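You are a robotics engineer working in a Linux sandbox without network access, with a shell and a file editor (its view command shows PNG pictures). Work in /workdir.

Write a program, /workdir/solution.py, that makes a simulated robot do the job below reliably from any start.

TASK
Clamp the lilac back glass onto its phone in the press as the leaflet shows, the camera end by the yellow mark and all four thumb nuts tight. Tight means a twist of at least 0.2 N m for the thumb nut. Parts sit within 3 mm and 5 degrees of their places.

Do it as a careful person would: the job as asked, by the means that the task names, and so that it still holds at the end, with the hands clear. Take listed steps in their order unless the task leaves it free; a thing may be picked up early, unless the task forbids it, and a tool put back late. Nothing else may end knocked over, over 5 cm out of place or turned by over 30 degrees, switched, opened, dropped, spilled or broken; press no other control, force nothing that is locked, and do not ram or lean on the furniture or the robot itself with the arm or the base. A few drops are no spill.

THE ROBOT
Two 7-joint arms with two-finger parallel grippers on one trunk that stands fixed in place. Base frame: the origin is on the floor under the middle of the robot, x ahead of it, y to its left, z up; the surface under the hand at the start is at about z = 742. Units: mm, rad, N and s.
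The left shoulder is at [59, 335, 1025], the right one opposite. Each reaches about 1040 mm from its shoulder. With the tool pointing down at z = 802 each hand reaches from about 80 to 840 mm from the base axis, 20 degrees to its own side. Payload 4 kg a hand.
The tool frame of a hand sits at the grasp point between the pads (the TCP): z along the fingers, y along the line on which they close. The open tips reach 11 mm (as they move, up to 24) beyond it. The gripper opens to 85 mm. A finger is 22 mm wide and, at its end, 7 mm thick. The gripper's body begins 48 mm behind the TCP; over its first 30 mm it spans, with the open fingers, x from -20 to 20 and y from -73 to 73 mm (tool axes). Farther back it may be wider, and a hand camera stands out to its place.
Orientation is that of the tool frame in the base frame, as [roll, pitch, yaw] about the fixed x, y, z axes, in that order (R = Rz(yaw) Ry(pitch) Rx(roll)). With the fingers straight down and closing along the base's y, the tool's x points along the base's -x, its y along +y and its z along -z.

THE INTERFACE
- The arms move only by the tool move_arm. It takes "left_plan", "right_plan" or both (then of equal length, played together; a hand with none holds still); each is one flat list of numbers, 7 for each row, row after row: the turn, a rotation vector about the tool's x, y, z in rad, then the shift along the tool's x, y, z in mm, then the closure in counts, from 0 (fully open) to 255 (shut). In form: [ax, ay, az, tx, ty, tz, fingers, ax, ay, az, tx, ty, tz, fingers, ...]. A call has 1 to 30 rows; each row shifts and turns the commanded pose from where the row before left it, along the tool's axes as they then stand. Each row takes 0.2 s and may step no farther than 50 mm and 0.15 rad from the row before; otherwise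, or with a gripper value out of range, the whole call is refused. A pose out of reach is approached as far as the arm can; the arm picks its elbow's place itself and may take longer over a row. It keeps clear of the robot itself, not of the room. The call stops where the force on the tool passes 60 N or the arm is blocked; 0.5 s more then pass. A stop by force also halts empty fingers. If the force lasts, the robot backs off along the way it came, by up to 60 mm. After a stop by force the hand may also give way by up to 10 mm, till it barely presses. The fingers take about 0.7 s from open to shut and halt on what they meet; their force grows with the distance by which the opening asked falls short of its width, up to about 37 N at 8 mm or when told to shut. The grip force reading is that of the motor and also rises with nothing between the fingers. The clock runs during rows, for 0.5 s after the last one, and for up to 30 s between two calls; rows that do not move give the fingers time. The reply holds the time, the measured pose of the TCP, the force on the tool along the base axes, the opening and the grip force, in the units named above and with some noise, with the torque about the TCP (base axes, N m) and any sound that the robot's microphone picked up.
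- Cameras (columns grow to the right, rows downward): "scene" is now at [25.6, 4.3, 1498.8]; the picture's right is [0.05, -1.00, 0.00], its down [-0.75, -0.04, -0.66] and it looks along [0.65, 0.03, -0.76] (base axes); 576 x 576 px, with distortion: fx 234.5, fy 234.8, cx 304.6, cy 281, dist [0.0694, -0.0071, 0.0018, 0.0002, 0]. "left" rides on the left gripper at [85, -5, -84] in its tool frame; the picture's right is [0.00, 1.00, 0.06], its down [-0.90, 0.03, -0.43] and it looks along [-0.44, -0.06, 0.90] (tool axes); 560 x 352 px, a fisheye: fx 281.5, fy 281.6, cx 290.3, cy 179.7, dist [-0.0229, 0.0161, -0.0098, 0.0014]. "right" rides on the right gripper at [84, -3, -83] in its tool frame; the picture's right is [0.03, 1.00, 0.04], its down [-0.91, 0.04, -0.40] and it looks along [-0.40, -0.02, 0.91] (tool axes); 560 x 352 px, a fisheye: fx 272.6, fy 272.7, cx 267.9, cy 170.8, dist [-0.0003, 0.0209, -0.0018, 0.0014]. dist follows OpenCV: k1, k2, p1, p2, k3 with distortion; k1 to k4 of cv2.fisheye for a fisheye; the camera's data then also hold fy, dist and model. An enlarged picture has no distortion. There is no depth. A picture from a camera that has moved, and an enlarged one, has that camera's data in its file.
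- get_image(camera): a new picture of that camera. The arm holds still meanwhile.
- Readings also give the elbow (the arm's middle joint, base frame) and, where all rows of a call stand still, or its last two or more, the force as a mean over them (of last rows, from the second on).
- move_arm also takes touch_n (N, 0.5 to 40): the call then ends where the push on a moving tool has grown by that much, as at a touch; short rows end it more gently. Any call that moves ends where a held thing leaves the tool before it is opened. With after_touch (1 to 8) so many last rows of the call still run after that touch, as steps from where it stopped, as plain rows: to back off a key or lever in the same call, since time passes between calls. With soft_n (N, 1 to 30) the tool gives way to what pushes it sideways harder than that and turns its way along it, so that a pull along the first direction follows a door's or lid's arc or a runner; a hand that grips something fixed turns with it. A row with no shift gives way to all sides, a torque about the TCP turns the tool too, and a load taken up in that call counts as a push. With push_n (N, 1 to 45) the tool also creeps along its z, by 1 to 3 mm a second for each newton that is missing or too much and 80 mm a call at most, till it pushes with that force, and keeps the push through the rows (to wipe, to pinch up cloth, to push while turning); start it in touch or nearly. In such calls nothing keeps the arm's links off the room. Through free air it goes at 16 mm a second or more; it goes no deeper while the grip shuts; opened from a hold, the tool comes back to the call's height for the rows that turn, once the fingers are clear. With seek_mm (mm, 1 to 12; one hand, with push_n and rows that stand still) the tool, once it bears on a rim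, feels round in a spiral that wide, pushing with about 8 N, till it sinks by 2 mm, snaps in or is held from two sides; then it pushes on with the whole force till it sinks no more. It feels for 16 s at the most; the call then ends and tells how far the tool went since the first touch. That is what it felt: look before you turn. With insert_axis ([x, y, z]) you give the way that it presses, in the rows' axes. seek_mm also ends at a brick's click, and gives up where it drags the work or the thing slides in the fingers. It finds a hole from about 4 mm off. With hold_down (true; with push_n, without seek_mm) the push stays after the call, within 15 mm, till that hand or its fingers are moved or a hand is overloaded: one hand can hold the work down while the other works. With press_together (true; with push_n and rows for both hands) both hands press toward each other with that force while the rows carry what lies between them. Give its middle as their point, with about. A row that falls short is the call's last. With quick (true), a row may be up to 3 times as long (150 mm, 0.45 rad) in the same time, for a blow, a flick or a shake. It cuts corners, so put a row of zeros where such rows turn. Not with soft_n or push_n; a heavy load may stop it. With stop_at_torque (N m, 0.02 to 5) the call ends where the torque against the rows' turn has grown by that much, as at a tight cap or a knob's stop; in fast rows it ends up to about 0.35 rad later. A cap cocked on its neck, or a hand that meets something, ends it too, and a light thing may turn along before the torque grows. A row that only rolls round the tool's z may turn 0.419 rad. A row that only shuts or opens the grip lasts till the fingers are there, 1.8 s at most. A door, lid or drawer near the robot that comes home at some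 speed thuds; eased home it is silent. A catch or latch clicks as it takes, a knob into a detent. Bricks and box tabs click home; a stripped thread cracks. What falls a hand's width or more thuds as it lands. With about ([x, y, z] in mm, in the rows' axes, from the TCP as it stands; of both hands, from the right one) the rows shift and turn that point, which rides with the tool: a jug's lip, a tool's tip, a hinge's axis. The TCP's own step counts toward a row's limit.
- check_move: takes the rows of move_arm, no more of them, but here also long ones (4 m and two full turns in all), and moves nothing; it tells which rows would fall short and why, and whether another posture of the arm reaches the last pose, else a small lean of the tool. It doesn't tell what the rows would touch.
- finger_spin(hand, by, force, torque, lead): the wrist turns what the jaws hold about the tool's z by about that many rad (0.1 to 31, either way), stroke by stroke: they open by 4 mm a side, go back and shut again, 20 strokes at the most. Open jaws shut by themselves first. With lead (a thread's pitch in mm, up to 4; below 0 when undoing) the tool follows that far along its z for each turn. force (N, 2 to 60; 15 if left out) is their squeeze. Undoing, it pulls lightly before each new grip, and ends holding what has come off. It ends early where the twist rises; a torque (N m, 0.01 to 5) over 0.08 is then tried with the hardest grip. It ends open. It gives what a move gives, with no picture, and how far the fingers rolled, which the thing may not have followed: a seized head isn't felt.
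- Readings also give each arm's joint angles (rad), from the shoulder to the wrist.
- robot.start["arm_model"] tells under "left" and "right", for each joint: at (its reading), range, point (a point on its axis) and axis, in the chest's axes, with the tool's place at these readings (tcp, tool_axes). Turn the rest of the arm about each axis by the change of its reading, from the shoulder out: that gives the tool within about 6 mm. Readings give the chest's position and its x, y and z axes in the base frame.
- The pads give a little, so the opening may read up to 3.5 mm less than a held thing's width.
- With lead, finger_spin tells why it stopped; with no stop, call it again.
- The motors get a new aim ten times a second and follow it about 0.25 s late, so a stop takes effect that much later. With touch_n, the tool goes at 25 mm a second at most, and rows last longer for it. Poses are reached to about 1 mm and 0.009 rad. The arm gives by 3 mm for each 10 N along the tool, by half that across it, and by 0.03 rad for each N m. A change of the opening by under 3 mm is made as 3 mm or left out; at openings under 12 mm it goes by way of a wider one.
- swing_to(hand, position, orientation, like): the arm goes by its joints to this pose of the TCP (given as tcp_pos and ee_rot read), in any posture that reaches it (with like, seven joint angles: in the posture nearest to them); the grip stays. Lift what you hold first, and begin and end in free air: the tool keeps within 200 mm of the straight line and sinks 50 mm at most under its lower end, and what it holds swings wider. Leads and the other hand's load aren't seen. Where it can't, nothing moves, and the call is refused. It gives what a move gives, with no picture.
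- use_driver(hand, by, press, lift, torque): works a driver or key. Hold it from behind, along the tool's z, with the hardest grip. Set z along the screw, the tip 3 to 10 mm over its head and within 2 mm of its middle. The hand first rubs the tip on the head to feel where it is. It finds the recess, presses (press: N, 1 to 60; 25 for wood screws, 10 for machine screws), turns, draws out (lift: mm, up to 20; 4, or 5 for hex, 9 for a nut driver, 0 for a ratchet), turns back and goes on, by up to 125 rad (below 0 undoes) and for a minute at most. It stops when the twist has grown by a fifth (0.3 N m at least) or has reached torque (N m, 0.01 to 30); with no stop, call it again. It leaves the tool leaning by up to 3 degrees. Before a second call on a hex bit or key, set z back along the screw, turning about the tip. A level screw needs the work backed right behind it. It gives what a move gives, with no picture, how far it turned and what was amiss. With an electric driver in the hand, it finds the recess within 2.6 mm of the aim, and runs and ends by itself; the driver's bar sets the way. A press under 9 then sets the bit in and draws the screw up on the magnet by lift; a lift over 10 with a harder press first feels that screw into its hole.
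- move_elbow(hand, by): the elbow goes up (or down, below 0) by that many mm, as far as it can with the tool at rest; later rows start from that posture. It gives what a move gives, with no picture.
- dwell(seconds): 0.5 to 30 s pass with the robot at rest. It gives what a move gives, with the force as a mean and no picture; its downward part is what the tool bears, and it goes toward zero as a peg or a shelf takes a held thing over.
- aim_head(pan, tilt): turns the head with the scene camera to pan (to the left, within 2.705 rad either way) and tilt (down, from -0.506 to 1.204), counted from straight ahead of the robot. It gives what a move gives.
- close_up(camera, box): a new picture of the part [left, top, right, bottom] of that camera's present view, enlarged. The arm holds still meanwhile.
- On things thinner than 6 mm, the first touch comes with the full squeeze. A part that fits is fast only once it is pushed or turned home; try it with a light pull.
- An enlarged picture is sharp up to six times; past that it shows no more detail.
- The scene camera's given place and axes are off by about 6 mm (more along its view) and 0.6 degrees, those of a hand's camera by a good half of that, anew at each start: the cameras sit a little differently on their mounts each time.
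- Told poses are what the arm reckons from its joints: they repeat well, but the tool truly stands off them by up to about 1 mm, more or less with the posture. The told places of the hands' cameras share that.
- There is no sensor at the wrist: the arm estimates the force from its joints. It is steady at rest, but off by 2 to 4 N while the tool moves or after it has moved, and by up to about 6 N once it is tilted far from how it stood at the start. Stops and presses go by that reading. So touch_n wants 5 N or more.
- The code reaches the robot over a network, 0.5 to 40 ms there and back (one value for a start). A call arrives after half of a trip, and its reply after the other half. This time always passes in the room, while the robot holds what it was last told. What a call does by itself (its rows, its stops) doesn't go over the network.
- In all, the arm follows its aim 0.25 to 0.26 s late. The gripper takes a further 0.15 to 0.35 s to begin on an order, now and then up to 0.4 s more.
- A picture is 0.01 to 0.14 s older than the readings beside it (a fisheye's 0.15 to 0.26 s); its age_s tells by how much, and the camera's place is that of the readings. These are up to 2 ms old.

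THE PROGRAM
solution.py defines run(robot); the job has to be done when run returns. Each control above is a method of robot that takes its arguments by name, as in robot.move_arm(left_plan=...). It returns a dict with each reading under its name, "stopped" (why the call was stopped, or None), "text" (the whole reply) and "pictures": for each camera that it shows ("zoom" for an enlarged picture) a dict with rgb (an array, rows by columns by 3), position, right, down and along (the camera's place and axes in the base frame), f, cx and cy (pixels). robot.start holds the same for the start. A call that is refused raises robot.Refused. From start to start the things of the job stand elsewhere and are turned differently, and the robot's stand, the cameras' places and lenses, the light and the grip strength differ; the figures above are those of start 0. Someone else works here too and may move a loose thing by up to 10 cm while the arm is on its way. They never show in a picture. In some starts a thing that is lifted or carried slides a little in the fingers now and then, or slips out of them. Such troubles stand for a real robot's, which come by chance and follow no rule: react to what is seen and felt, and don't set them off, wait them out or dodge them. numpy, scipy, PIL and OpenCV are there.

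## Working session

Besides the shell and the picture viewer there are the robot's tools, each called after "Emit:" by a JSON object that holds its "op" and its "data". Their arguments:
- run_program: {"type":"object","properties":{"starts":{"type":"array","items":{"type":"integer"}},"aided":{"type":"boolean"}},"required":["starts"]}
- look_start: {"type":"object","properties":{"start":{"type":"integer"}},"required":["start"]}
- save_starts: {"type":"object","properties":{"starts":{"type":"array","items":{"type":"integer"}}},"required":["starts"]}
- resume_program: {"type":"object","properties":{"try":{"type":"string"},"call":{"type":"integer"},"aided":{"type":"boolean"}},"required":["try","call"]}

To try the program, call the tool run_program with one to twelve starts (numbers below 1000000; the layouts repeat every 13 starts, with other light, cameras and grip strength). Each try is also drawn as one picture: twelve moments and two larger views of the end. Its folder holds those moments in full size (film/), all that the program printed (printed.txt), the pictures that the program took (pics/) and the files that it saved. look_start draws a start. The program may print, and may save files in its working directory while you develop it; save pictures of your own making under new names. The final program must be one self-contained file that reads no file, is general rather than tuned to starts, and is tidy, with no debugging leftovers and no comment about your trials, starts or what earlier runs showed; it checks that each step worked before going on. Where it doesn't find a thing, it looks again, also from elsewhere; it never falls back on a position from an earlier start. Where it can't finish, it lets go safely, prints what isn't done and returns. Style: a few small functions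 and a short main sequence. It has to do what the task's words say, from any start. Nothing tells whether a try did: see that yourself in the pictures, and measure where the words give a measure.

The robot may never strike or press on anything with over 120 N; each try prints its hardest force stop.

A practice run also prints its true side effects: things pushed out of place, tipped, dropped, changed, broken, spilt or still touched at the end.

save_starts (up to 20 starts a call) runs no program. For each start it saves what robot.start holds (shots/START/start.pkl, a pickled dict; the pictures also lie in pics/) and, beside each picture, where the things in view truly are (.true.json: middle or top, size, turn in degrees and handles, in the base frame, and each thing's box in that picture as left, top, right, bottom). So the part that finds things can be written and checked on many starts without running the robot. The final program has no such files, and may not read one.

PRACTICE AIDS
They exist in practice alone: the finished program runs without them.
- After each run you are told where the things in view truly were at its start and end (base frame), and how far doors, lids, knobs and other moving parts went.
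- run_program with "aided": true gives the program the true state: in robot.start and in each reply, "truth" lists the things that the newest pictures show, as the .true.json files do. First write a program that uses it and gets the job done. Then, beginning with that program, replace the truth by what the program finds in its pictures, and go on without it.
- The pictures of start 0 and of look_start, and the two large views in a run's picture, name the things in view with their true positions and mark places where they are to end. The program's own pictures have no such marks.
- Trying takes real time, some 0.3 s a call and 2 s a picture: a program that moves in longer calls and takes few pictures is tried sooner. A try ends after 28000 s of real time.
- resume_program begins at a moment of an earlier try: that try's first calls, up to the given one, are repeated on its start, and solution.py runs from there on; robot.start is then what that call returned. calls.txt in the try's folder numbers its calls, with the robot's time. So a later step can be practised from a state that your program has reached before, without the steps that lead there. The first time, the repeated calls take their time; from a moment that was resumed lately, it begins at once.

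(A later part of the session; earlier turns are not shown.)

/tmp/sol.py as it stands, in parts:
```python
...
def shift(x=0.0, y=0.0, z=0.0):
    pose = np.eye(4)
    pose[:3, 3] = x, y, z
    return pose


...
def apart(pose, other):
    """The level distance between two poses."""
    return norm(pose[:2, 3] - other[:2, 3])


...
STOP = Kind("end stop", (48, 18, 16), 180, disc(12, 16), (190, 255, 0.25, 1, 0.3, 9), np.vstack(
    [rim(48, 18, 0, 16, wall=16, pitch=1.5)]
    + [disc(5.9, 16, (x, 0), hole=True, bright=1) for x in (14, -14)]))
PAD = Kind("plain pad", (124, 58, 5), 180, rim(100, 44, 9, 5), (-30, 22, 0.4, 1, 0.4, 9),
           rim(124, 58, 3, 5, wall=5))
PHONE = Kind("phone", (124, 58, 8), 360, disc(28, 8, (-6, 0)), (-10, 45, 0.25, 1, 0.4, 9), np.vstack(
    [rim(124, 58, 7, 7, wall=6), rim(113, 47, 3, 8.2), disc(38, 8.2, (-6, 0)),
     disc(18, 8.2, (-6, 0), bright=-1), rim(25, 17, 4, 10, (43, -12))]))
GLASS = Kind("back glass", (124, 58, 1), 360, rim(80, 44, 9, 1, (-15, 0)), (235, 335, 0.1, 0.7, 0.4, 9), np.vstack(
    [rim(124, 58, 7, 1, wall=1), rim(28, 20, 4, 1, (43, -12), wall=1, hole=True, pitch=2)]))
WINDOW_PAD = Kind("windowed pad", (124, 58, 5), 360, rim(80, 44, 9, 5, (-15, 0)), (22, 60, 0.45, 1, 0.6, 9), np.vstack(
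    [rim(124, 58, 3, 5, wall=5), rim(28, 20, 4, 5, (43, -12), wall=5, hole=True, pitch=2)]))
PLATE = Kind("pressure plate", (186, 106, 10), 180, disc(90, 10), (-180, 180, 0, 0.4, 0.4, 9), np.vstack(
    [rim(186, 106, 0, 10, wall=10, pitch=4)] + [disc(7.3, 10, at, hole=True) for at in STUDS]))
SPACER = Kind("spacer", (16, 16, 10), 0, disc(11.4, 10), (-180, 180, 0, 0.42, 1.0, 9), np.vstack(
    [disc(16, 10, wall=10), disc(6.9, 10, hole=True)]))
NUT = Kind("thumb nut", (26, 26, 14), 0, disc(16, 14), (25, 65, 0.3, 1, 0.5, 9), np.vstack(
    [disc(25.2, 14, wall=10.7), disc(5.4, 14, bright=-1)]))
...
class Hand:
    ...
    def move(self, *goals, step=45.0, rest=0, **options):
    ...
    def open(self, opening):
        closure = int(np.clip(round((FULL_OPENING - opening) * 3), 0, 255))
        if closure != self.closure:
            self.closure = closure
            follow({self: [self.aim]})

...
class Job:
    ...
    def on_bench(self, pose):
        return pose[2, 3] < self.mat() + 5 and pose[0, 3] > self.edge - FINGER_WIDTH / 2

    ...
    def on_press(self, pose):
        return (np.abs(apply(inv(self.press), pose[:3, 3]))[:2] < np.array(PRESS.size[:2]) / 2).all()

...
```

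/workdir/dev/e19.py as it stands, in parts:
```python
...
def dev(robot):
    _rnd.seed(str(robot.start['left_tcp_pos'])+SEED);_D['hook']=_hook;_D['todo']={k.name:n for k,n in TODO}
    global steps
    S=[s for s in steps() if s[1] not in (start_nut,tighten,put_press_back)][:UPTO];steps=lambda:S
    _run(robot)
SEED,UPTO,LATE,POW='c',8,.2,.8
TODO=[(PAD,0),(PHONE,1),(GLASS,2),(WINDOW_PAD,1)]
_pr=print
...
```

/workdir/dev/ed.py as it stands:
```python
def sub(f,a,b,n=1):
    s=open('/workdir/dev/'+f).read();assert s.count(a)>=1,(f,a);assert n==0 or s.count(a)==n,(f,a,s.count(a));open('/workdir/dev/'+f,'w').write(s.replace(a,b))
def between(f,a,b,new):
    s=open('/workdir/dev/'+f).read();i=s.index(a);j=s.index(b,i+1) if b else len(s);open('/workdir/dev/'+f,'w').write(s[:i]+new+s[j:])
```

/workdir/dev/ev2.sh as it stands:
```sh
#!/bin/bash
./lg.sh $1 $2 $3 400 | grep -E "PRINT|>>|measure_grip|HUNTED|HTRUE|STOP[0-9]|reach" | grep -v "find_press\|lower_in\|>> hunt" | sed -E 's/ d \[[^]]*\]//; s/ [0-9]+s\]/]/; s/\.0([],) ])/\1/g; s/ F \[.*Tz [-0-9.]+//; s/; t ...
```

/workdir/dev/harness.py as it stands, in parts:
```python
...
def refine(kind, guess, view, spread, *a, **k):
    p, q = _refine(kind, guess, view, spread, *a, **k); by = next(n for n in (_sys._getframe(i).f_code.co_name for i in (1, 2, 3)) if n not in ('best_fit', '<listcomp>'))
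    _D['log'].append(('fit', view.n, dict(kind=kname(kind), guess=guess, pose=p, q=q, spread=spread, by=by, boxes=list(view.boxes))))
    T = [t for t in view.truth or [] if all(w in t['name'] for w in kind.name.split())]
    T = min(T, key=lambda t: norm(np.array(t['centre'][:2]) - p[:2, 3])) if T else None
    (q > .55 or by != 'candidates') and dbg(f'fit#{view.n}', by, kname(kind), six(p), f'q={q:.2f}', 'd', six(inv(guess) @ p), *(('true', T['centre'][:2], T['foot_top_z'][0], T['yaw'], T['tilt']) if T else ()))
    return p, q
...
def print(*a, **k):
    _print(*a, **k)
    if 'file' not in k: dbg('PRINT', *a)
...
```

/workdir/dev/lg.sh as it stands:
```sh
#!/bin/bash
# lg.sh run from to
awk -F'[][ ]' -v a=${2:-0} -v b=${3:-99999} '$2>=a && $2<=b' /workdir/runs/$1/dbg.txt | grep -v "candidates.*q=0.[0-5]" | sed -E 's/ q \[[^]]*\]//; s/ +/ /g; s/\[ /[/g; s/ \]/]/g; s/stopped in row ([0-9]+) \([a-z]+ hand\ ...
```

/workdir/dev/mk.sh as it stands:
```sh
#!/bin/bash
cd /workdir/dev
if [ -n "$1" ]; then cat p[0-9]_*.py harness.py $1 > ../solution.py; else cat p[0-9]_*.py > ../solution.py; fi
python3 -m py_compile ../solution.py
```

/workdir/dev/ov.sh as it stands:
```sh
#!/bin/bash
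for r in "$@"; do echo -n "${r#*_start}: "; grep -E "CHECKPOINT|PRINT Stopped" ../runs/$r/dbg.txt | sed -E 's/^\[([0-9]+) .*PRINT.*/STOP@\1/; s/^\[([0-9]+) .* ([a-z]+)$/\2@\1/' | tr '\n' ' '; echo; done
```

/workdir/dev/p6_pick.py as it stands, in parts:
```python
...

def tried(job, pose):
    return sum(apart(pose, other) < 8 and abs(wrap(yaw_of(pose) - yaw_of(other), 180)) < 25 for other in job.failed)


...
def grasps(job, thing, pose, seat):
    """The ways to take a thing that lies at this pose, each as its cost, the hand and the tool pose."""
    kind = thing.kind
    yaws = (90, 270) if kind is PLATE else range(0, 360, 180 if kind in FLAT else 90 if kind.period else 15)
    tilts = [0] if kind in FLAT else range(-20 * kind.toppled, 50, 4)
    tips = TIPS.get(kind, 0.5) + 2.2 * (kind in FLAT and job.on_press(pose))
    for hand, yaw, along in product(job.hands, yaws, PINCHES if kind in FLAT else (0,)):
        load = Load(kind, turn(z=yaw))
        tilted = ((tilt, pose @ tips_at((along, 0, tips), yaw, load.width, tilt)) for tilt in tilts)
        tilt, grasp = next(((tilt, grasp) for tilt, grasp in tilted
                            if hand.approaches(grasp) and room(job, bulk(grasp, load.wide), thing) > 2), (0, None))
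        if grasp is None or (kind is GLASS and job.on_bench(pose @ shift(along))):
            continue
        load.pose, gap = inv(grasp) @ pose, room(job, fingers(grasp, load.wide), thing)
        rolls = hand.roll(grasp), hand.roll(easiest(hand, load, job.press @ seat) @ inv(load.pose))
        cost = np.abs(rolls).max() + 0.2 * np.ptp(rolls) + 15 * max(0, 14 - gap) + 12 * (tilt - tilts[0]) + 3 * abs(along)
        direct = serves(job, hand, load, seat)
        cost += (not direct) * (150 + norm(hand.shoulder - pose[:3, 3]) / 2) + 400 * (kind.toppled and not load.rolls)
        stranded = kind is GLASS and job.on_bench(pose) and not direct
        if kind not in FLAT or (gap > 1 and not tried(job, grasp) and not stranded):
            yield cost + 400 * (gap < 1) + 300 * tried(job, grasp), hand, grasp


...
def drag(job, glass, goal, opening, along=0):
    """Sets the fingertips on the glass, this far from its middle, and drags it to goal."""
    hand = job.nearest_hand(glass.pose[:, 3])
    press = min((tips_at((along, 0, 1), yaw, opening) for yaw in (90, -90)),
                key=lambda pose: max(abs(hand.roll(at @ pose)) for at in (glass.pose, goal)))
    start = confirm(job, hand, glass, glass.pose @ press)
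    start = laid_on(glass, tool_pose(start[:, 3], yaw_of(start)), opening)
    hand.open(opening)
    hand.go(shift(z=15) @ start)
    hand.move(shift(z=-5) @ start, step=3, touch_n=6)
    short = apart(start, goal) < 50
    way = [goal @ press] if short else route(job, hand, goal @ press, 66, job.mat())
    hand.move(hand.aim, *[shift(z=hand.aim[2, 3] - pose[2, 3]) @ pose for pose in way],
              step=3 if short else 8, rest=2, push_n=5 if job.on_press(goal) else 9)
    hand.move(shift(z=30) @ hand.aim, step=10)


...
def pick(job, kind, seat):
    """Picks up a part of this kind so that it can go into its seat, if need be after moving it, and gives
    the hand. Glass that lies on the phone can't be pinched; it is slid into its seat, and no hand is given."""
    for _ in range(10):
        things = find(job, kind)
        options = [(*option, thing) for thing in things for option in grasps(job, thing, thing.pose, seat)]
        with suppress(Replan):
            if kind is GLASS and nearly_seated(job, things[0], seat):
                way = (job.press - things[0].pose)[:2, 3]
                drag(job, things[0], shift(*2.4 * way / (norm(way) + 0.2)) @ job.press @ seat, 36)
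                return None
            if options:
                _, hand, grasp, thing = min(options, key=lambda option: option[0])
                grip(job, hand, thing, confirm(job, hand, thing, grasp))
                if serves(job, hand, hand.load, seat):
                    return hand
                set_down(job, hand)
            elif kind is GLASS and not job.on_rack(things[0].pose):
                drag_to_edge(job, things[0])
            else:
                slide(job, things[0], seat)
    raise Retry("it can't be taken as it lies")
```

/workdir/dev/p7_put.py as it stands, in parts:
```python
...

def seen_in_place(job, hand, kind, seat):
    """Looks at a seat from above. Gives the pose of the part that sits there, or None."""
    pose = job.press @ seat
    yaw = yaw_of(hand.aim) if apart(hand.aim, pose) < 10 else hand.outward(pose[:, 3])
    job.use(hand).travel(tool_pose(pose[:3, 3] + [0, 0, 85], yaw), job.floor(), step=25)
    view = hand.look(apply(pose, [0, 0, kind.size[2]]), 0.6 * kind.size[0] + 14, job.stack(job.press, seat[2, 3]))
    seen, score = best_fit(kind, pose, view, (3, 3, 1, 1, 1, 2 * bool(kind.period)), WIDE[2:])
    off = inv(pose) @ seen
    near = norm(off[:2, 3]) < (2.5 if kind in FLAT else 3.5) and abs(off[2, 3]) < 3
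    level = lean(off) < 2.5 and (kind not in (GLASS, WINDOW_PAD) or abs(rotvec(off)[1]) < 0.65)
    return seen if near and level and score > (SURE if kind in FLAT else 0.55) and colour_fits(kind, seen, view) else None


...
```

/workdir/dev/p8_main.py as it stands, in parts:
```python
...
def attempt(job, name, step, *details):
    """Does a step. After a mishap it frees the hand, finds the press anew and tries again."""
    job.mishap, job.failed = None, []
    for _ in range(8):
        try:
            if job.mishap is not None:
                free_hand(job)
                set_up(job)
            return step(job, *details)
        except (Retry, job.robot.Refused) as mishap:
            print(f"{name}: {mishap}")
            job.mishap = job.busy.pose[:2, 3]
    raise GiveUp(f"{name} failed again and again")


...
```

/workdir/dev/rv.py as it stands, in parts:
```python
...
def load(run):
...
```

Emit:
{"op": "run_program", "data": {"starts": [0,2,4,5,6,7,8,9,11,12], "aided": true}}

```text
start 0: the program ran to its end; ended at 964 s after 441 calls; force stops 0; side effects: none; picture: runs/036_start0/film.png
truly, at the start (base frame, mm): press base middle [658.0, 58.0, 774.0], turned -87.0 degrees; plain silicone pad middle [849.0, 109.0, 747.0], turned -103.0 degrees; freshly glued phone middle [666.0, 295.0, 763.0], turned 93.0 degrees; lilac back glass middle [754.0, 295.0, 759.0], turned 75.0 degrees; windowed silicone pad middle [852.0, 288.0, 761.0], turned 95.0 degrees; pressure plate middle [825.0, -114.0, 766.0], turned -79.0 degrees; end stop middle [646.0, 187.0, 752.0], turned -83.0 degrees; end stop middle [642.0, -199.0, 752.0], turned -131.0 degrees; nylon spacer middle [699.0, -105.0, 749.0], turned -90.0 degrees; nylon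 spacer middle [737.0, -137.0, 749.0], turned -109.0 degrees; nylon spacer middle [727.0, -215.0, 749.0], turned -104.0 degrees; nylon spacer middle [748.0, 180.0, 749.0], turned -91.0 degrees; thumb nut middle [604.0, -123.0, 751.0], turned -88.0 degrees; thumb nut middle [712.0, -181.0, 751.0], turned -116.0 degrees; thumb nut middle [612.0, -235.0, 751.0], turned -99.0 degrees; thumb nut middle [650.0, -76.0, 751.0], turned -123.0 degrees
truly, at the end (base frame, mm): press base middle [473.0, 58.0, 772.0], turned -87.0 degrees; plain silicone pad middle [474.0, 57.0, 761.0], turned -87.0 degrees; freshly glued phone middle [474.0, 58.0, 768.0], turned -87.0 degrees; lilac back glass middle [474.0, 58.0, 771.0], turned -87.0 degrees; windowed silicone pad middle [474.0, 57.0, 774.0], turned -87.0 degrees; pressure plate middle [825.0, -114.0, 766.0], turned -79.0 degrees; end stop middle [469.0, 130.0, 766.0], turned -87.0 degrees; end stop middle [478.0, -14.0, 766.0], turned -87.0 degrees; nylon spacer middle [699.0, -105.0, 749.0], turned -90.0 degrees; nylon spacer middle [737.0, -137.0, 749.0], turned -109.0 degrees; nylon spacer middle [727.0, -215.0, 749.0], turned -104.0 degrees; nylon spacer middle [748.0, 180.0, 749.0], turned -91.0 degrees; thumb nut middle [604.0, -123.0, 751.0], turned -88.0 degrees; thumb nut middle [712.0, -181.0, 751.0], turned -116.0 degrees; thumb nut middle [612.0, -235.0, 751.0], turned -99.0 degrees; thumb nut middle [650.0, -76.0, 751.0], turned -123.0 degrees
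Done: the back glass is clamped on its phone, and all four nuts are ti
real 1470

start 2: the program ran to its end; ended at 933 s after 440 calls; force stops 0; side effects: none; picture: runs/036_start2/film.png
truly, at the start (base frame, mm): press base middle [704.0, 83.0, 781.0], turned -107.0 degrees; plain silicone pad middle [827.0, 133.0, 753.0], turned -104.0 degrees; freshly glued phone middle [659.0, 350.0, 770.0], turned -84.0 degrees; lilac back glass middle [753.0, 355.0, 765.0], turned 105.0 degrees; windowed silicone pad middle [846.0, 369.0, 767.0], turned 106.0 degrees; pressure plate middle [873.0, -56.0, 773.0], turned -88.0 degrees; end stop middle [657.0, 252.0, 759.0], turned -64.0 degrees; end stop middle [776.0, -183.0, 759.0], turned 114.0 degrees; nylon spacer middle [623.0, -146.0, 756.0], turned -97.0 degrees; nylon spacer middle [696.0, -225.0, 756.0], turned -93.0 degrees; nylon spacer middle [728.0, -160.0, 756.0], turned -88.0 degrees; nylon spacer middle [743.0, -64.0, 756.0], turned -85.0 degrees; thumb nut middle [751.0, 205.0, 758.0], turned -84.0 degrees; thumb nut middle [670.0, -105.0, 758.0], turned -91.0 degrees; thumb nut middle [644.0, -208.0, 758.0], turned -89.0 degrees; thumb nut middle [729.0, -119.0, 758.0], turned -120.0 degrees
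truly, at the end (base frame, mm): press base middle [471.0, 71.0, 779.0], turned -83.0 degrees; plain silicone pad middle [471.0, 72.0, 767.0], turned -82.0 degrees; freshly glued phone middle [471.0, 71.0, 775.0], turned -82.0 degrees; lilac back glass middle [471.0, 72.0, 778.0], turned -82.0 degrees; windowed silicone pad middle [471.0, 71.0, 781.0], turned -83.0 degrees; pressure plate middle [873.0, -56.0, 773.0], turned -88.0 degrees; end stop middle [462.0, 143.0, 773.0], turned -82.0 degrees; end stop middle [481.0, 0.0, 773.0], turned 98.0 degrees; nylon spacer middle [623.0, -146.0, 756.0], turned -97.0 degrees; nylon spacer middle [696.0, -225.0, 756.0], turned -93.0 degrees; nylon spacer middle [728.0, -160.0, 756.0], turned -88.0 degrees; nylon spacer middle [743.0, -64.0, 756.0], turned -85.0 degrees; thumb nut middle [730.0, 217.0, 758.0], turned -118.0 degrees; thumb nut middle [670.0, -105.0, 758.0], turned -91.0 degrees; thumb nut middle [644.0, -208.0, 758.0], turned -89.0 degrees; thumb nut middle [729.0, -119.0, 758.0], turned -120.0 degrees
setting up the press: the press didn't follow the hands
Done: the back glass is clamped on its phone, and all four nuts are ti
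real 1428

start 4: the program ran to its end; ended at 866 s after 421 calls; force stops 0; side effects: none; picture: runs/036_start4/film.png
truly, at the start (base frame, mm): press base middle [691.0, 30.0, 778.0], turned -97.0 degrees; plain silicone pad middle [835.0, 75.0, 750.0], turned -108.0 degrees; freshly glued phone middle [692.0, 280.0, 767.0], turned -78.0 degrees; lilac back glass middle [786.0, 283.0, 762.0], turned -96.0 degrees; windowed silicone pad middle [885.0, 286.0, 764.0], turned -82.0 degrees; pressure plate middle [845.0, -146.0, 770.0], turned -84.0 degrees; end stop middle [653.0, 158.0, 756.0], turned -87.0 degrees; end stop middle [763.0, 151.0, 756.0], turned -109.0 degrees; nylon spacer middle [634.0, -184.0, 753.0], turned -85.0 degrees; nylon spacer middle [666.0, -115.0, 753.0], turned -126.0 degrees; nylon spacer middle [622.0, -93.0, 753.0], turned -82.0 degrees; nylon spacer middle [776.0, -267.0, 753.0], turned -74.0 degrees; thumb nut middle [663.0, -152.0, 755.0], turned -104.0 degrees; thumb nut middle [736.0, -145.0, 755.0], turned -106.0 degrees; thumb nut middle [724.0, -196.0, 755.0], turned -78.0 degrees; thumb nut middle [690.0, -229.0, 755.0], turned -104.0 degrees
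truly, at the end (base frame, mm): press base middle [474.0, 37.0, 776.0], turned -97.0 degrees; plain silicone pad middle [474.0, 38.0, 764.0], turned -97.0 degrees; freshly glued phone middle [474.0, 37.0, 772.0], turned -97.0 degrees; lilac back glass middle [474.0, 38.0, 775.0], turned -97.0 degrees; windowed silicone pad middle [474.0, 37.0, 778.0], turned -97.0 degrees; pressure plate middle [845.0, -146.0, 770.0], turned -84.0 degrees; end stop middle [482.0, 108.0, 770.0], turned -97.0 degrees; end stop middle [465.0, -35.0, 770.0], turned -97.0 degrees; nylon spacer middle [634.0, -184.0, 753.0], turned -85.0 degrees; nylon spacer middle [666.0, -115.0, 753.0], turned -126.0 degrees; nylon spacer middle [622.0, -93.0, 753.0], turned -82.0 degrees; nylon spacer middle [776.0, -267.0, 753.0], turned -74.0 degrees; thumb nut middle [663.0, -152.0, 755.0], turned -104.0 degrees; thumb nut middle [736.0, -145.0, 755.0], turned -106.0 degrees; thumb nut middle [724.0, -196.0, 755.0], turned -78.0 degrees; thumb nut middle [690.0, -229.0, 755.0], turned -104.0 degrees
fitting the back glass: it isn't between the fingers
fitting the back glass: it isn't between the fingers
Done: the back glass is clamped on its phone, and all four nuts are ti
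real 1356

start 5: the program ran to its end; ended at 1390 s after 625 calls; force stops 0; side effects: none; picture: runs/036_start5/film.png
truly, at the start (base frame, mm): press base middle [691.0, -12.0, 763.0], turned -92.0 degrees; plain silicone pad middle [819.0, 33.0, 735.0], turned -116.0 degrees; freshly glued phone middle [653.0, 261.0, 751.0], turned 96.0 degrees; lilac back glass middle [776.0, 245.0, 747.0], turned 74.0 degrees; windowed silicone pad middle [873.0, 222.0, 749.0], turned -100.0 degrees; pressure plate middle [813.0, -216.0, 754.0], turned -85.0 degrees; end stop middle [649.0, 114.0, 740.0], turned -75.0 degrees; end stop middle [640.0, -200.0, 740.0], turned -101.0 degrees; nylon spacer middle [688.0, -175.0, 737.0], turned -56.0 degrees; nylon spacer middle [633.0, -133.0, 737.0], turned -87.0 degrees; nylon spacer middle [593.0, -171.0, 737.0], turned -84.0 degrees; nylon spacer middle [722.0, -346.0, 737.0], turned -93.0 degrees; thumb nut middle [707.0, -222.0, 739.0], turned -116.0 degrees; thumb nut middle [705.0, 121.0, 739.0], turned -122.0 degrees; thumb nut middle [587.0, -286.0, 739.0], turned -97.0 degrees; thumb nut middle [637.0, -305.0, 739.0], turned -105.0 degrees
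truly, at the end (base frame, mm): press base middle [472.0, -11.0, 761.0], turned -92.0 degrees; plain silicone pad middle [473.0, -12.0, 749.0], turned 88.0 degrees; freshly glued phone middle [473.0, -12.0, 756.0], turned -92.0 degrees; lilac back glass middle [473.0, -10.0, 759.0], turned -92.0 degrees; windowed silicone pad middle [473.0, -10.0, 763.0], turned -92.0 degrees; pressure plate middle [813.0, -216.0, 754.0], turned -85.0 degrees; end stop middle [475.0, 61.0, 755.0], turned -92.0 degrees; end stop middle [470.0, -83.0, 754.0], turned -92.0 degrees; nylon spacer middle [688.0, -175.0, 737.0], turned -56.0 degrees; nylon spacer middle [633.0, -133.0, 737.0], turned -87.0 degrees; nylon spacer middle [593.0, -171.0, 737.0], turned -84.0 degrees; nylon spacer middle [722.0, -346.0, 737.0], turned -93.0 degrees; thumb nut middle [707.0, -222.0, 739.0], turned -116.0 degrees; thumb nut middle [702.0, 123.0, 739.0], turned -126.0 degrees; thumb nut middle [587.0, -286.0, 739.0], turned -97.0 degrees; thumb nut middle [637.0, -305.0, 739.0], turned -105.0 degrees
fitting the back glass: it isn't between the fingers
fitting the back glass: it isn't between the fingers
fitting the windowed pad: it doesn't sit in its place
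fitting the windowed pad: it doesn't sit in its place
fitting the windowed pad: it doesn't sit in its place
fitting the windowed pad: it doesn't sit in its place
fitting the windowed pad: it doesn't sit in its place
fitting the windowed pad: it doesn't sit in its place
fitting the windowed pad: it doesn't sit in its place
Stopped, as fitting the windowed pad failed again and again. Not done:
real 2191

start 6: the program ran to its end; ended at 778 s after 379 calls; force stops 0; side effects: none; picture: runs/036_start6/film.png
truly, at the start (base frame, mm): press base middle [691.0, 90.0, 778.0], turned -90.0 degrees; plain silicone pad middle [865.0, 142.0, 750.0], turned -93.0 degrees; freshly glued phone middle [617.0, 359.0, 766.0], turned 82.0 degrees; lilac back glass middle [730.0, 340.0, 762.0], turned -99.0 degrees; windowed silicone pad middle [830.0, 331.0, 764.0], turned 74.0 degrees; pressure plate middle [845.0, -46.0, 769.0], turned -83.0 degrees; end stop middle [664.0, -66.0, 755.0], turned -90.0 degrees; end stop middle [754.0, 212.0, 755.0], turned -88.0 degrees; nylon spacer middle [618.0, -119.0, 752.0], turned -100.0 degrees; nylon spacer middle [666.0, 229.0, 752.0], turned -60.0 degrees; nylon spacer middle [713.0, -113.0, 752.0], turned -82.0 degrees; nylon spacer middle [672.0, -193.0, 752.0], turned -101.0 degrees; thumb nut middle [736.0, -190.0, 754.0], turned -115.0 degrees; thumb nut middle [750.0, -119.0, 754.0], turned -120.0 degrees; thumb nut middle [631.0, -176.0, 754.0], turned -106.0 degrees; thumb nut middle [731.0, -54.0, 754.0], turned -85.0 degrees
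truly, at the end (base frame, mm): press base middle [472.0, 70.0, 776.0], turned -90.0 degrees; plain silicone pad middle [472.0, 71.0, 764.0], turned 90.0 degrees; freshly glued phone middle [472.0, 70.0, 771.0], turned -90.0 degrees; lilac back glass middle [472.0, 70.0, 775.0], turned -89.0 degrees; windowed silicone pad middle [472.0, 69.0, 778.0], turned -90.0 degrees; pressure plate middle [845.0, -46.0, 769.0], turned -83.0 degrees; end stop middle [472.0, 142.0, 769.0], turned -90.0 degrees; end stop middle [472.0, -3.0, 769.0], turned 90.0 degrees; nylon spacer middle [618.0, -119.0, 752.0], turned -100.0 degrees; nylon spacer middle [666.0, 230.0, 752.0], turned -59.0 degrees; nylon spacer middle [713.0, -113.0, 752.0], turned -82.0 degrees; nylon spacer middle [672.0, -193.0, 752.0], turned -101.0 degrees; thumb nut middle [736.0, -190.0, 754.0], turned -115.0 degrees; thumb nut middle [750.0, -119.0, 754.0], turned -120.0 degrees; thumb nut middle [631.0, -176.0, 754.0], turned -106.0 degrees; thumb nut middle [731.0, -54.0, 754.0], turned -85.0 degrees
fitting the end stop: it isn't between the fingers
Done: the back glass is clamped on its phone, and all four nuts are ti
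real 1607

start 7: the program ran to its end; ended at 712 s after 335 calls; force stops 0; side effects: none; picture: runs/036_start7/film.png
truly, at the start (base frame, mm): press base middle [709.0, 35.0, 773.0], turned -96.0 degrees; plain silicone pad middle [858.0, 58.0, 745.0], turned -123.0 degrees; freshly glued phone middle [659.0, 252.0, 762.0], turned 142.0 degrees; lilac back glass middle [785.0, 263.0, 757.0], turned 100.0 degrees; windowed silicone pad middle [883.0, 271.0, 759.0], turned -95.0 degrees; pressure plate middle [830.0, -178.0, 765.0], turned -86.0 degrees; end stop middle [687.0, 160.0, 751.0], turned -98.0 degrees; end stop middle [757.0, 159.0, 751.0], turned -98.0 degrees; nylon spacer middle [616.0, -194.0, 748.0], turned -98.0 degrees; nylon spacer middle [752.0, -164.0, 748.0], turned -50.0 degrees; nylon spacer middle [731.0, -216.0, 748.0], turned -117.0 degrees; nylon spacer middle [613.0, -250.0, 748.0], turned -118.0 degrees; thumb nut middle [646.0, -145.0, 750.0], turned -70.0 degrees; thumb nut middle [672.0, -204.0, 750.0], turned -99.0 degrees; thumb nut middle [712.0, -101.0, 750.0], turned -96.0 degrees; thumb nut middle [751.0, -287.0, 750.0], turned -74.0 degrees
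truly, at the end (base frame, mm): press base middle [472.0, 37.0, 771.0], turned -96.0 degrees; plain silicone pad middle [473.0, 36.0, 759.0], turned 84.0 degrees; freshly glued phone middle [473.0, 36.0, 767.0], turned -96.0 degrees; lilac back glass middle [480.0, 52.0, 773.0], turned -86.0 degrees; windowed silicone pad middle [888.0, 271.0, 759.0], turned -94.0 degrees; pressure plate middle [830.0, -178.0, 765.0], turned -86.0 degrees; end stop middle [479.0, 108.0, 765.0], turned -96.0 degrees; end stop middle [466.0, -35.0, 765.0], turned -96.0 degrees; nylon spacer middle [616.0, -194.0, 748.0], turned -98.0 degrees; nylon spacer middle [752.0, -164.0, 748.0], turned -50.0 degrees; nylon spacer middle [731.0, -216.0, 748.0], turned -117.0 degrees; nylon spacer middle [613.0, -250.0, 748.0], turned -118.0 degrees; thumb nut middle [646.0, -145.0, 750.0], turned -70.0 degrees; thumb nut middle [672.0, -204.0, 750.0], turned -99.0 degrees; thumb nut middle [712.0, -101.0, 750.0], turned -96.0 degrees; thumb nut middle [751.0, -287.0, 750.0], turned -74.0 degrees
fitting the back glass: it isn't between the fingers
fitting the back glass: it isn't between the fingers
fitting the back glass: it isn't between the fingers
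fitting the back glass: it isn't between the fingers
fitting the back glass: it isn't between the fingers
fitting the back glass: it doesn't sit in its place
Stopped, as fitting the back glass failed again and again. Not done: f
real 1318

start 8: the program ran to its end; ended at 786 s after 368 calls; force stops 0; side effects: none; picture: runs/036_start8/film.png
truly, at the start (base frame, mm): press base middle [677.0, -2.0, 764.0], turned -81.0 degrees; plain silicone pad middle [827.0, 29.0, 737.0], turned -83.0 degrees; freshly glued phone middle [672.0, 302.0, 753.0], turned 73.0 degrees; lilac back glass middle [777.0, 260.0, 749.0], turned -97.0 degrees; windowed silicone pad middle [867.0, 230.0, 751.0], turned -95.0 degrees; pressure plate middle [837.0, -205.0, 756.0], turned -103.0 degrees; end stop middle [646.0, -201.0, 742.0], turned -72.0 degrees; end stop middle [708.0, 145.0, 742.0], turned -91.0 degrees; nylon spacer middle [721.0, -161.0, 739.0], turned -103.0 degrees; nylon spacer middle [598.0, -168.0, 739.0], turned -115.0 degrees; nylon spacer middle [732.0, -271.0, 739.0], turned -97.0 degrees; nylon spacer middle [728.0, -211.0, 739.0], turned -61.0 degrees; thumb nut middle [654.0, -280.0, 741.0], turned -78.0 degrees; thumb nut middle [664.0, -152.0, 741.0], turned -77.0 degrees; thumb nut middle [652.0, 177.0, 741.0], turned -101.0 degrees; thumb nut middle [702.0, -240.0, 741.0], turned -94.0 degrees
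truly, at the end (base frame, mm): press base middle [473.0, -8.0, 762.0], turned -82.0 degrees; plain silicone pad middle [473.0, -9.0, 751.0], turned -82.0 degrees; freshly glued phone middle [473.0, -8.0, 758.0], turned -83.0 degrees; lilac back glass middle [474.0, -8.0, 761.0], turned -83.0 degrees; windowed silicone pad middle [473.0, -8.0, 764.0], turned -83.0 degrees; pressure plate middle [837.0, -205.0, 756.0], turned -103.0 degrees; end stop middle [483.0, -80.0, 756.0], turned -83.0 degrees; end stop middle [464.0, 63.0, 756.0], turned -83.0 degrees; nylon spacer middle [721.0, -161.0, 739.0], turned -103.0 degrees; nylon spacer middle [598.0, -168.0, 739.0], turned -115.0 degrees; nylon spacer middle [732.0, -271.0, 739.0], turned -97.0 degrees; nylon spacer middle [728.0, -211.0, 739.0], turned -61.0 degrees; thumb nut middle [654.0, -280.0, 741.0], turned -78.0 degrees; thumb nut middle [664.0, -152.0, 741.0], turned -77.0 degrees; thumb nut middle [652.0, 178.0, 741.0], turned -99.0 degrees; thumb nut middle [702.0, -240.0, 741.0], turned -94.0 degrees
Done: the back glass is clamped on its phone, and all four nuts are ti
real 1356

start 9: the program ran to its end; ended at 711 s after 352 calls; force stops 0; side effects: none; picture: runs/036_start9/film.png
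truly, at the start (base frame, mm): press base middle [691.0, 37.0, 766.0], turned -102.0 degrees; plain silicone pad middle [877.0, 74.0, 738.0], turned -82.0 degrees; freshly glued phone middle [649.0, 265.0, 754.0], turned -85.0 degrees; lilac back glass middle [764.0, 282.0, 750.0], turned 101.0 degrees; windowed silicone pad middle [859.0, 297.0, 752.0], turned 105.0 degrees; pressure plate middle [839.0, -141.0, 757.0], turned -102.0 degrees; end stop middle [649.0, 165.0, 743.0], turned -79.0 degrees; end stop middle [749.0, 176.0, 743.0], turned -82.0 degrees; nylon spacer middle [698.0, -217.0, 740.0], turned -102.0 degrees; nylon spacer middle [747.0, -198.0, 740.0], turned -104.0 degrees; nylon spacer middle [769.0, -273.0, 740.0], turned -80.0 degrees; nylon spacer middle [663.0, -242.0, 740.0], turned -71.0 degrees; thumb nut middle [618.0, -174.0, 742.0], turned -96.0 degrees; thumb nut middle [643.0, -119.0, 742.0], turned -102.0 degrees; thumb nut middle [668.0, -188.0, 742.0], turned -87.0 degrees; thumb nut middle [737.0, -136.0, 742.0], turned -101.0 degrees
truly, at the end (base frame, mm): press base middle [473.0, 42.0, 764.0], turned -102.0 degrees; plain silicone pad middle [473.0, 41.0, 752.0], turned -102.0 degrees; freshly glued phone middle [473.0, 42.0, 759.0], turned -102.0 degrees; lilac back glass middle [473.0, 41.0, 763.0], turned -103.0 degrees; windowed silicone pad middle [473.0, 42.0, 766.0], turned -102.0 degrees; pressure plate middle [839.0, -141.0, 757.0], turned -102.0 degrees; end stop middle [458.0, -29.0, 758.0], turned -102.0 degrees; end stop middle [489.0, 112.0, 757.0], turned -102.0 degrees; nylon spacer middle [698.0, -217.0, 740.0], turned -102.0 degrees; nylon spacer middle [747.0, -198.0, 740.0], turned -104.0 degrees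; nylon spacer middle [769.0, -273.0, 740.0], turned -80.0 degrees; nylon spacer middle [663.0, -242.0, 740.0], turned -71.0 degrees; thumb nut middle [618.0, -174.0, 742.0], turned -96.0 degrees; thumb nut middle [643.0, -119.0, 742.0], turned -102.0 degrees; thumb nut middle [668.0, -188.0, 742.0], turned -87.0 degrees; thumb nut middle [737.0, -136.0, 742.0], turned -101.0 degrees
Done: the back glass is clamped on its phone, and all four nuts are ti
real 1339

start 11: the program ran to its end; ended at 653 s after 304 calls; force stops 0; side effects: none; picture: runs/036_start11/film.png
truly, at the start (base frame, mm): press base middle [707.0, 48.0, 781.0], turned -101.0 degrees; plain silicone pad middle [855.0, 100.0, 753.0], turned -120.0 degrees; freshly glued phone middle [648.0, 300.0, 770.0], turned 90.0 degrees; lilac back glass middle [763.0, 296.0, 765.0], turned -93.0 degrees; windowed silicone pad middle [865.0, 291.0, 767.0], turned 95.0 degrees; pressure plate middle [845.0, -108.0, 773.0], turned -112.0 degrees; end stop middle [664.0, 211.0, 759.0], turned -93.0 degrees; end stop middle [771.0, 192.0, 759.0], turned -84.0 degrees; nylon spacer middle [752.0, -107.0, 756.0], turned -68.0 degrees; nylon spacer middle [688.0, -250.0, 756.0], turned -77.0 degrees; nylon spacer middle [723.0, -154.0, 756.0], turned -86.0 degrees; nylon spacer middle [647.0, -133.0, 756.0], turned -62.0 degrees; thumb nut middle [655.0, -170.0, 758.0], turned -96.0 degrees; thumb nut middle [711.0, -83.0, 758.0], turned -113.0 degrees; thumb nut middle [620.0, -219.0, 758.0], turned -73.0 degrees; thumb nut middle [631.0, -62.0, 758.0], turned -59.0 degrees
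truly, at the end (base frame, mm): press base middle [473.0, 53.0, 779.0], turned -101.0 degrees; plain silicone pad middle [473.0, 54.0, 767.0], turned 79.0 degrees; freshly glued phone middle [473.0, 52.0, 775.0], turned -101.0 degrees; lilac back glass middle [473.0, 53.0, 778.0], turned -101.0 degrees; windowed silicone pad middle [473.0, 53.0, 781.0], turned -101.0 degrees; pressure plate middle [845.0, -108.0, 773.0], turned -112.0 degrees; end stop middle [459.0, -18.0, 773.0], turned -101.0 degrees; end stop middle [487.0, 123.0, 773.0], turned -101.0 degrees; nylon spacer middle [752.0, -107.0, 756.0], turned -68.0 degrees; nylon spacer middle [688.0, -250.0, 756.0], turned -77.0 degrees; nylon spacer middle [723.0, -154.0, 756.0], turned -86.0 degrees; nylon spacer middle [647.0, -133.0, 756.0], turned -62.0 degrees; thumb nut middle [655.0, -170.0, 758.0], turned -96.0 degrees; thumb nut middle [711.0, -83.0, 758.0], turned -113.0 degrees; thumb nut middle [620.0, -219.0, 758.0], turned -73.0 degrees; thumb nut middle [628.0, -65.0, 758.0], turned -40.0 degrees
Done: the back glass is clamped on its phone, and all four nuts are ti
real 1219

start 12: the program ran to its end; ended at 1321 s after 539 calls; force stops 0; side effects: none; picture: runs/036_start12/film.png
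truly, at the start (base frame, mm): press base middle [692.0, -21.0, 768.0], turned -118.0 degrees; plain silicone pad middle [831.0, -39.0, 741.0], turned -106.0 degrees; freshly glued phone middle [669.0, 223.0, 757.0], turned 72.0 degrees; lilac back glass middle [767.0, 211.0, 753.0], turned 82.0 degrees; windowed silicone pad middle [870.0, 198.0, 755.0], turned 73.0 degrees; pressure plate middle [826.0, -243.0, 760.0], turned -90.0 degrees; end stop middle [668.0, -198.0, 746.0], turned 106.0 degrees; end stop middle [711.0, -289.0, 746.0], turned -66.0 degrees; nylon spacer middle [748.0, -185.0, 743.0], turned -84.0 degrees; nylon spacer middle [697.0, -257.0, 743.0], turned -102.0 degrees; nylon spacer middle [667.0, 117.0, 743.0], turned -99.0 degrees; nylon spacer middle [596.0, -265.0, 743.0], turned -112.0 degrees; thumb nut middle [615.0, -143.0, 745.0], turned -69.0 degrees; thumb nut middle [645.0, -312.0, 745.0], turned -75.0 degrees; thumb nut middle [749.0, 120.0, 745.0], turned -96.0 degrees; thumb nut middle [629.0, -239.0, 745.0], turned -99.0 degrees
truly, at the end (base frame, mm): press base middle [475.0, -8.0, 766.0], turned -117.0 degrees; plain silicone pad middle [475.0, -7.0, 755.0], turned -117.0 degrees; freshly glued phone middle [475.0, -8.0, 762.0], turned -117.0 degrees; lilac back glass middle [475.0, -9.0, 765.0], turned -117.0 degrees; windowed silicone pad middle [475.0, -7.0, 768.0], turned -117.0 degrees; pressure plate middle [826.0, -243.0, 760.0], turned -90.0 degrees; end stop middle [507.0, 57.0, 760.0], turned 63.0 degrees; end stop middle [443.0, -73.0, 760.0], turned -117.0 degrees; nylon spacer middle [748.0, -185.0, 743.0], turned -84.0 degrees; nylon spacer middle [697.0, -257.0, 743.0], turned -102.0 degrees; nylon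 spacer middle [367.0, 152.0, 741.0], turned -48.0 degrees; nylon spacer middle [596.0, -265.0, 743.0], turned -112.0 degrees; thumb nut middle [615.0, -143.0, 745.0], turned -69.0 degrees; thumb nut middle [645.0, -312.0, 745.0], turned -75.0 degrees; thumb nut middle [749.0, 120.0, 745.0], turned -96.0 degrees; thumb nut middle [629.0, -239.0, 745.0], turned -99.0 degrees
fitting the back glass: it isn't between the fingers
fitting the back glass: it isn't between the fingers
fitting the back glass: it isn't between the fingers
Done: the back glass is clamped on its phone, and all four nuts are ti
real 2117
```

```bash
cd /workdir/dev && cat > e3.sh <<'E'
#!/bin/bash
./ev2.sh $1 $2 $3 ${4:-120} | grep -v "t6 STOP\|>> attempt\|measure\|HTRUE\|HUNTED" | sed 's/fitting the //; s/back glass/G/g; s/the held thing //; s/hand out of reach,approached as far as the arm can//; s/>> //; s/PRINT //'
E
chmod +x e3.sh; ./ov.sh 036_start{4,5,7,12} | sed 's/press@[0-9]* parts@[0-9]* stop@[0-9]* //'; grep "seen_in_place \(wind\|back\)" ../runs/036_start5/dbg.txt | tail -16 | sed -E 's/ +/ /g; s/\.0//g; s/seen_in_place//; s/ \[[^]]*\] q/ q/' | awk 'NR<5||NR%4==0' | cut -c1-130; echo 7; ./e3.sh 036_start7 195 340 | head -30;  echo; for s in 4 5 12; do ./e3.sh 036_start$s 190 700 | grep -B1 "isn't between" | grep confirm; done
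```

```text
4: stop@114 pad@174 phone@216 glass@365 pad@418 
5: stop@111 pad@161 phone@204 glass@358 STOP@623 
7: stop@107 pad@143 phone@189 STOP@332 
12: stop@112 pad@150 phone@192 glass@479 pad@537 
7
[201] confirm G [748.5 263.2 758.9 0. 0. -80.5]
[212] G: it slipped out of the fingers
[221] confirm G [716.3 212.7 754.3 0. 0. -109.6]
[227] G: it isn't between the fingers
[236] confirm G [711.3 213.2 758.1 0. 0. -112.4]
[242] G: it isn't between the fingers
[243] l [715.9 223.9 804.] [-179.9 0. 67.4] w 47.6 0 STOP3 left the tool
[252] confirm G [705.4 215.5 758.3 0. 0. -112.8]
[258] l [706.7 214.6 779.] [179.9 0.2 67.1] w 49.7 0.1 STOP1 left the tool
[258] G: it isn't between the fingers
[268] confirm G [700.9 217.3 758.2 0. 0. -112.5]
[274] G: it isn't between the fingers
[283] confirm G [695.8 219.4 760.7 0. 0. -114.6]
[290] l [697.2 221.6 778.9] [176.5 6.6 66.5] w 49.1 0.4 STOP1 left the tool
[290] G: it isn't between the fingers
[301] confirm G [694.5 219.9 759.6 0. 0. -115.3]
[312] G: it slipped out of the fingers
[322] drag G [487.8 62.4 772.5 0. 0. 96.3]
[322] confirm G [487.8 62.4 772.5 0. 0. 96.3]
[332] G: it doesn't sit in its place
[332] Stopped,as G failed again and again. Not done: f
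[335] real 1318

[249] confirm G [731.7 253.2 762.9 0. 0. 84.6]
[266] confirm G [736.4 253. 762.6 0. 0. 84.7]
[339] confirm G [416.3 15.2 752.2 -20.3 -6.1 46.7]
[359] confirm G [418.5 14.2 752.8 -21.4 -5.8 48.4]
[379] confirm G [419.5 13.6 752.4 -22. -5.5 49.5]
```

```bash
cd /workdir/dev && ./lg.sh 036_start5 340 520 | grep -v "candidates\|track_press\|measure_grip\| w [0-9]" | grep "fit#" | awk '!s[$3]++' | sed -E 's/\.0//g; s/ \[[^]]*\] q/ q/' | head -9 | cut -c1-130; echo; ./lg.sh 036_start7 221 301 | grep "fit#.*back glass.*q=\(0.[7-9]\|1\)" | awk '!s[$3]++' | sed -E 's/\.0//g; s/ d \[[^]]*\]//; s/back glass//' | head -7 | cut -c1-130;  ./lg.sh 036_start4 249 256 | grep "fit#.*back glass.*q=\(0.[7-9]\|1\)" | awk '!s[$3]++' | sed -E 's/\.0//g; s/ d \[[^]]*\]//; s/back glass//' | cut -c1-130; echo; ./lg.sh 036_start7 325 332 150 | grep -v "fit#"; ./e3.sh 036_start5 204 358 | grep -B2 "isn't betw"
```

```text
[340 748s] fit#70 <genexpr> back glass q=0.55 d [1.8 0.8 -0. 0. 0. -1.8] true [648,83] 731 -125 7
[347 759s] fit#71 <genexpr> back glass q=0.99 d [-0.6 0.4 -0.7 0.5 -0.1 0.2] true [472,-34] 798 -92 1
[348 759s] fit#72 <genexpr> press base q=0.96 d [0.3 0.7 0. 0. 0. 0.] true [472,-11] 730 -92 0
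[350 761s] fit#73 <genexpr> back glass q=0.99 d [0.2 -0.2 0.1 0. -0. 0.] true [473,-13] 764 -92 4
[354 766s] fit#74 <genexpr> back glass q=10 d [-0.2 0. 0.1 -0.2 0. -0.] true [472,-10] 761 -92 0
[358 771s] fit#75 <genexpr> back glass q=10 d [0.3 -0.7 0.3 -0.1 0.1 -0.1] true [473,-11] 759 -92 0
[361 778s] fit#76 <genexpr> windowed pad q=0.85 d [0.8 0. 0.3 0. 0. -1.2] true [873,222] 746 -100 0
[372 797s] fit#77 <genexpr> windowed pad q=10 d [-0.2 0.7 1.4 0. 0. -0.9] true [751,242] 746 -97 0
[375 809s] fit#78 <genexpr> windowed pad q=0.99 d [-0.3 0.1 0.2 0. 0. -1.] true [751,242] 746 -97 0

[221 473s] fit#50 <genexpr>  [716.4 212.8 754.9 0. 0. -109.6] q=0.81 true [716,210] 742 69 12
[223 486s] fit#51 <genexpr>  [716.3 210.7 757.5 -5.1 10.5 -111.3] q=0.98 true [716,210] 742 69 12
[234 503s] fit#53 <genexpr>  [472.4 38.9 767.8 -5.3 1.7 85.4] q=0.79 true [711,212] 757 68 0
[236 506s] fit#54 <genexpr>  [711.3 213.2 758.1 0. 0. -112.4] q=10 true [711,212] 757 68 0
[238 519s] fit#55 <genexpr>  [711.1 212.4 757.5 0. 0. -112.5] q=0.90 true [711,212] 757 68 0
[250 535s] fit#57 <genexpr>  [472.5 38.7 767.8 -5.3 1.8 85.4] q=0.82 true [705,214] 757 67 0
[252 538s] fit#58 <genexpr>  [705.4 215.5 758.3 0. 0. -112.8] q=10 true [705,214] 757 67 0
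[249 496s] fit#52 <genexpr>  [731.7 253.2 762.9 0. 0. 84.6] q=10 true [731,253] 762 -96 0
[251 510s] fit#53 <genexpr>  [731.9 253.9 762. 0. 0. 84.7] q=0.94 true [731,253] 762 -96 0

[325 698s] l [487.5 62.1 866.8] [179.9 0. 6.3] w 36.4 0.0 F [-1.4,0.2,0.5] Tz 0.0 
[326 699s] l [487.2 60.3 813.6] [180. 0. 5.8] w 36.4 0.0 F [-0.8,-0.2,0.2] Tz 0.02 
[327 701s] l [487.4 59.7 796.8] [180. 0. 5.8] w 36.4 0.4 F [-1.1,-0.2,2.2] Tz -0.01 t6 STOP7 touch
[328 704s] l [472.4 37.1 795.6] [180. -0.2 -5.6] w 36.8 1.3 F [-0.2,3.3,3.5] Tz 0.04 {'push_n': 5}
[329 705s] l [471.5 36.4 823.9] [180. -0.2 -5.5] w 36.4 0.0 F [-0.8,0.5,0.4] Tz -0.04 
[330 706s] l [472.9 36.8 853.1] [179.9 0.3 -5.6] w 36.4 0.1 F [-0.8,-0.8,-0.2] Tz 0.04 
[331 708s] l [472.7 37.9 855.2] [179.9 0.2 -5.6] w 36.4 0.1 F [-0.9,0.2,0.9] Tz 0.03 
[332 708s] PRINT fitting the back glass: it doesn't sit in its place
[332 708s] PRINT Stopped,as fitting the back glass failed again and again. Not done: f
[236] confirm G [563.7 16.1 741.5 0. 0. 108.1]
[243] l [581.2 -21.9 759.5] [171.7 3.2 -71.7] w 50 0.1 STOP1 left the tool
[243] G: it isn't between the fingers
[255] confirm G [568.8 18.1 740.6 0. 0. 108.7]
[264] l [581.9 -9.2 760.1] [172.1 2.6 -71.4] w 52.4 0.1 STOP1 left the tool
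[264] G: it isn't between the fingers
```

```bash
cd /workdir/dev && sed -i "s/by = next(n for n in (_sys._getframe(i).f_code.co_name for i in (1, 2, 3)) if n not in ('best_fit', '<listcomp>'))/by = [f.name for f in _tb.extract_stack(limit=5)[:-1] if f.name not in ('best_fit', '<listcomp>')][-1]/" harness.py; grep -c extract_stack harness.py; ./lg.sh 036_start5 380 520 | grep -B1 "sit in its" | grep fit# | sed -E 's/ \[[^]]*\] q/ q/' | cut -c1-130; ./e3.sh 036_start5 380 450 | head; python3 - <<'E'
import pickle
L=[e for e in pickle.load(open('/workdir/runs/036_start5/log.pkl','rb')) if e[0]=='view']
last={}
for e in L[70:]:
    for t in e[2]['truth']:
        if abs(t['centre'][0]-473)<15 and abs(t['centre'][1])<90:
            k=(t['name'],round(t['centre'][1]/60));v=(t['centre'],t['tilt'],t['foot_top_z'])
            if last.get(k)!=v and e[1]<95: print(e[1],t['name'],*v)
            last[k]=v
E
```

```text
1
[441 965s] fit#94 <genexpr> windowed pad q=0.60 d [-2.7 0. 0.2 0.2 0.6 -0.] true [473.0,-11.0] 760.0 -92.0 179
[473 1038s] fit#104 <genexpr> windowed pad q=0.57 d [-1.3 0. 0.1 0.1 0.6 -0.] true [473.0,-11.0] 760.0 -92.0 179
[503 1108s] fit#114 <genexpr> windowed pad q=0.57 d [-0.3 0. 0.1 -0.1 0.6 -0.] true [473.0,-10.0] 760.0 -92.0 179
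[383] windowed pad: it slipped out of the fingers
[394] slide windowed pad [571.6 15.8 733.1 0. 0. -91.1]
[394] confirm windowed pad [571.6 15.8 733.1 0. 0. -91.1]
[419] confirm windowed pad [581.2 131.5 731.7 0. 0. 85.6]
[441] windowed pad: it doesn't sit in its place
71 press base [472.0, -11.0, 761.0] 0 [730.0, 791.0]
71 plain silicone pad [473.0, -12.0, 749.0] 0 [746.0, 751.0]
71 freshly glued phone [473.0, -12.0, 756.0] 0 [751.0, 761.0]
71 lilac back glass [472.0, -34.0, 799.0] 1 [798.0, 800.0]
71 end stop [475.0, 60.0, 754.0] 0 [746.0, 762.0]
71 end stop [470.0, -83.0, 754.0] 0 [746.0, 762.0]
73 lilac back glass [473.0, -13.0, 769.0] 4 [764.0, 774.0]
74 lilac back glass [472.0, -10.0, 761.0] 0 [761.0, 762.0]
74 end stop [475.0, 61.0, 754.0] 0 [746.0, 762.0]
75 lilac back glass [473.0, -11.0, 759.0] 0 [759.0, 760.0]
90 windowed silicone pad [472.0, -34.0, 801.0] 179 [797.0, 804.0]
91 windowed silicone pad [472.0, -33.0, 801.0] 179 [797.0, 804.0]
92 windowed silicone pad [472.0, -13.0, 770.0] 178 [765.0, 775.0]
93 windowed silicone pad [473.0, -10.0, 763.0] 180 [761.0, 766.0]
94 windowed silicone pad [473.0, -11.0, 763.0] 179 [760.0, 766.0]
```

```bash
cd /workdir/dev && cat > edit.py <<'E'
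from ed import *
sub('p6_pick.py','(kind is GLASS and job.on_bench(pose @ shift(along)))','(kind is GLASS and any(job.on_bench(pose @ shift(along, y)) for y in (-29, 29)))')
sub('p6_pick.py','''def tried(job, pose):
    return sum(apart(pose, other) < 8 and''','''def tried(job, pose):
    return sum(apart(pose, other) < 18 and''')
sub('p6_pick.py','''    hand.move(hand.aim, *[shift(z=hand.aim[2, 3] - pose[2, 3]) @ pose for pose in way],
              step=3 if short else 8, rest=2, push_n=5 if job.on_press(goal) else 9)''','''    hand.move(hand.aim, rest=2, push_n=8)
    hand.move(*[shift(z=hand.aim[2, 3] - pose[2, 3]) @ pose for pose in way], step=3 if short else 8, rest=2, push_n=8)''')
sub('p8_main.py','for _ in range(8):','for _ in range(10):')
sub('p6_pick.py','''no hand is given."""
    for _ in range(10):''','''no hand is given."""
    for _ in range(8):''')
sub('e19.py',"SEED,UPTO,LATE,POW='c',8,.2,.8","SEED,UPTO,LATE,POW='d',20,.25,.9")
sub('e19.py',"TODO=[(PAD,0),(PHONE,1),(GLASS,2),(WINDOW_PAD,1)]","TODO=[(STOP,2),(PLATE,1),(SPACER,3),(NUT,3)]")
sub('e19.py',"(start_nut,tighten,put_press_back)","(tighten,put_press_back)")
sub('e19.py',">3600",">5000")
E
python3 edit.py; python3 fake.py 0.015 26 2>&1 | cut -c1-120 | grep -o "[0-9]*:[0-9/]* placed.*\|Error.*"; ./mk.sh e19.py
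```

```text
9:286/4 placed 4 ['Stopped, as fitting the back
16:313/5 placed 5 ['Stopped, as fitting the back glass failed aga
21:302/3 placed 5 ['Stopped, as fitting the back glass failed again and again. Not d
```

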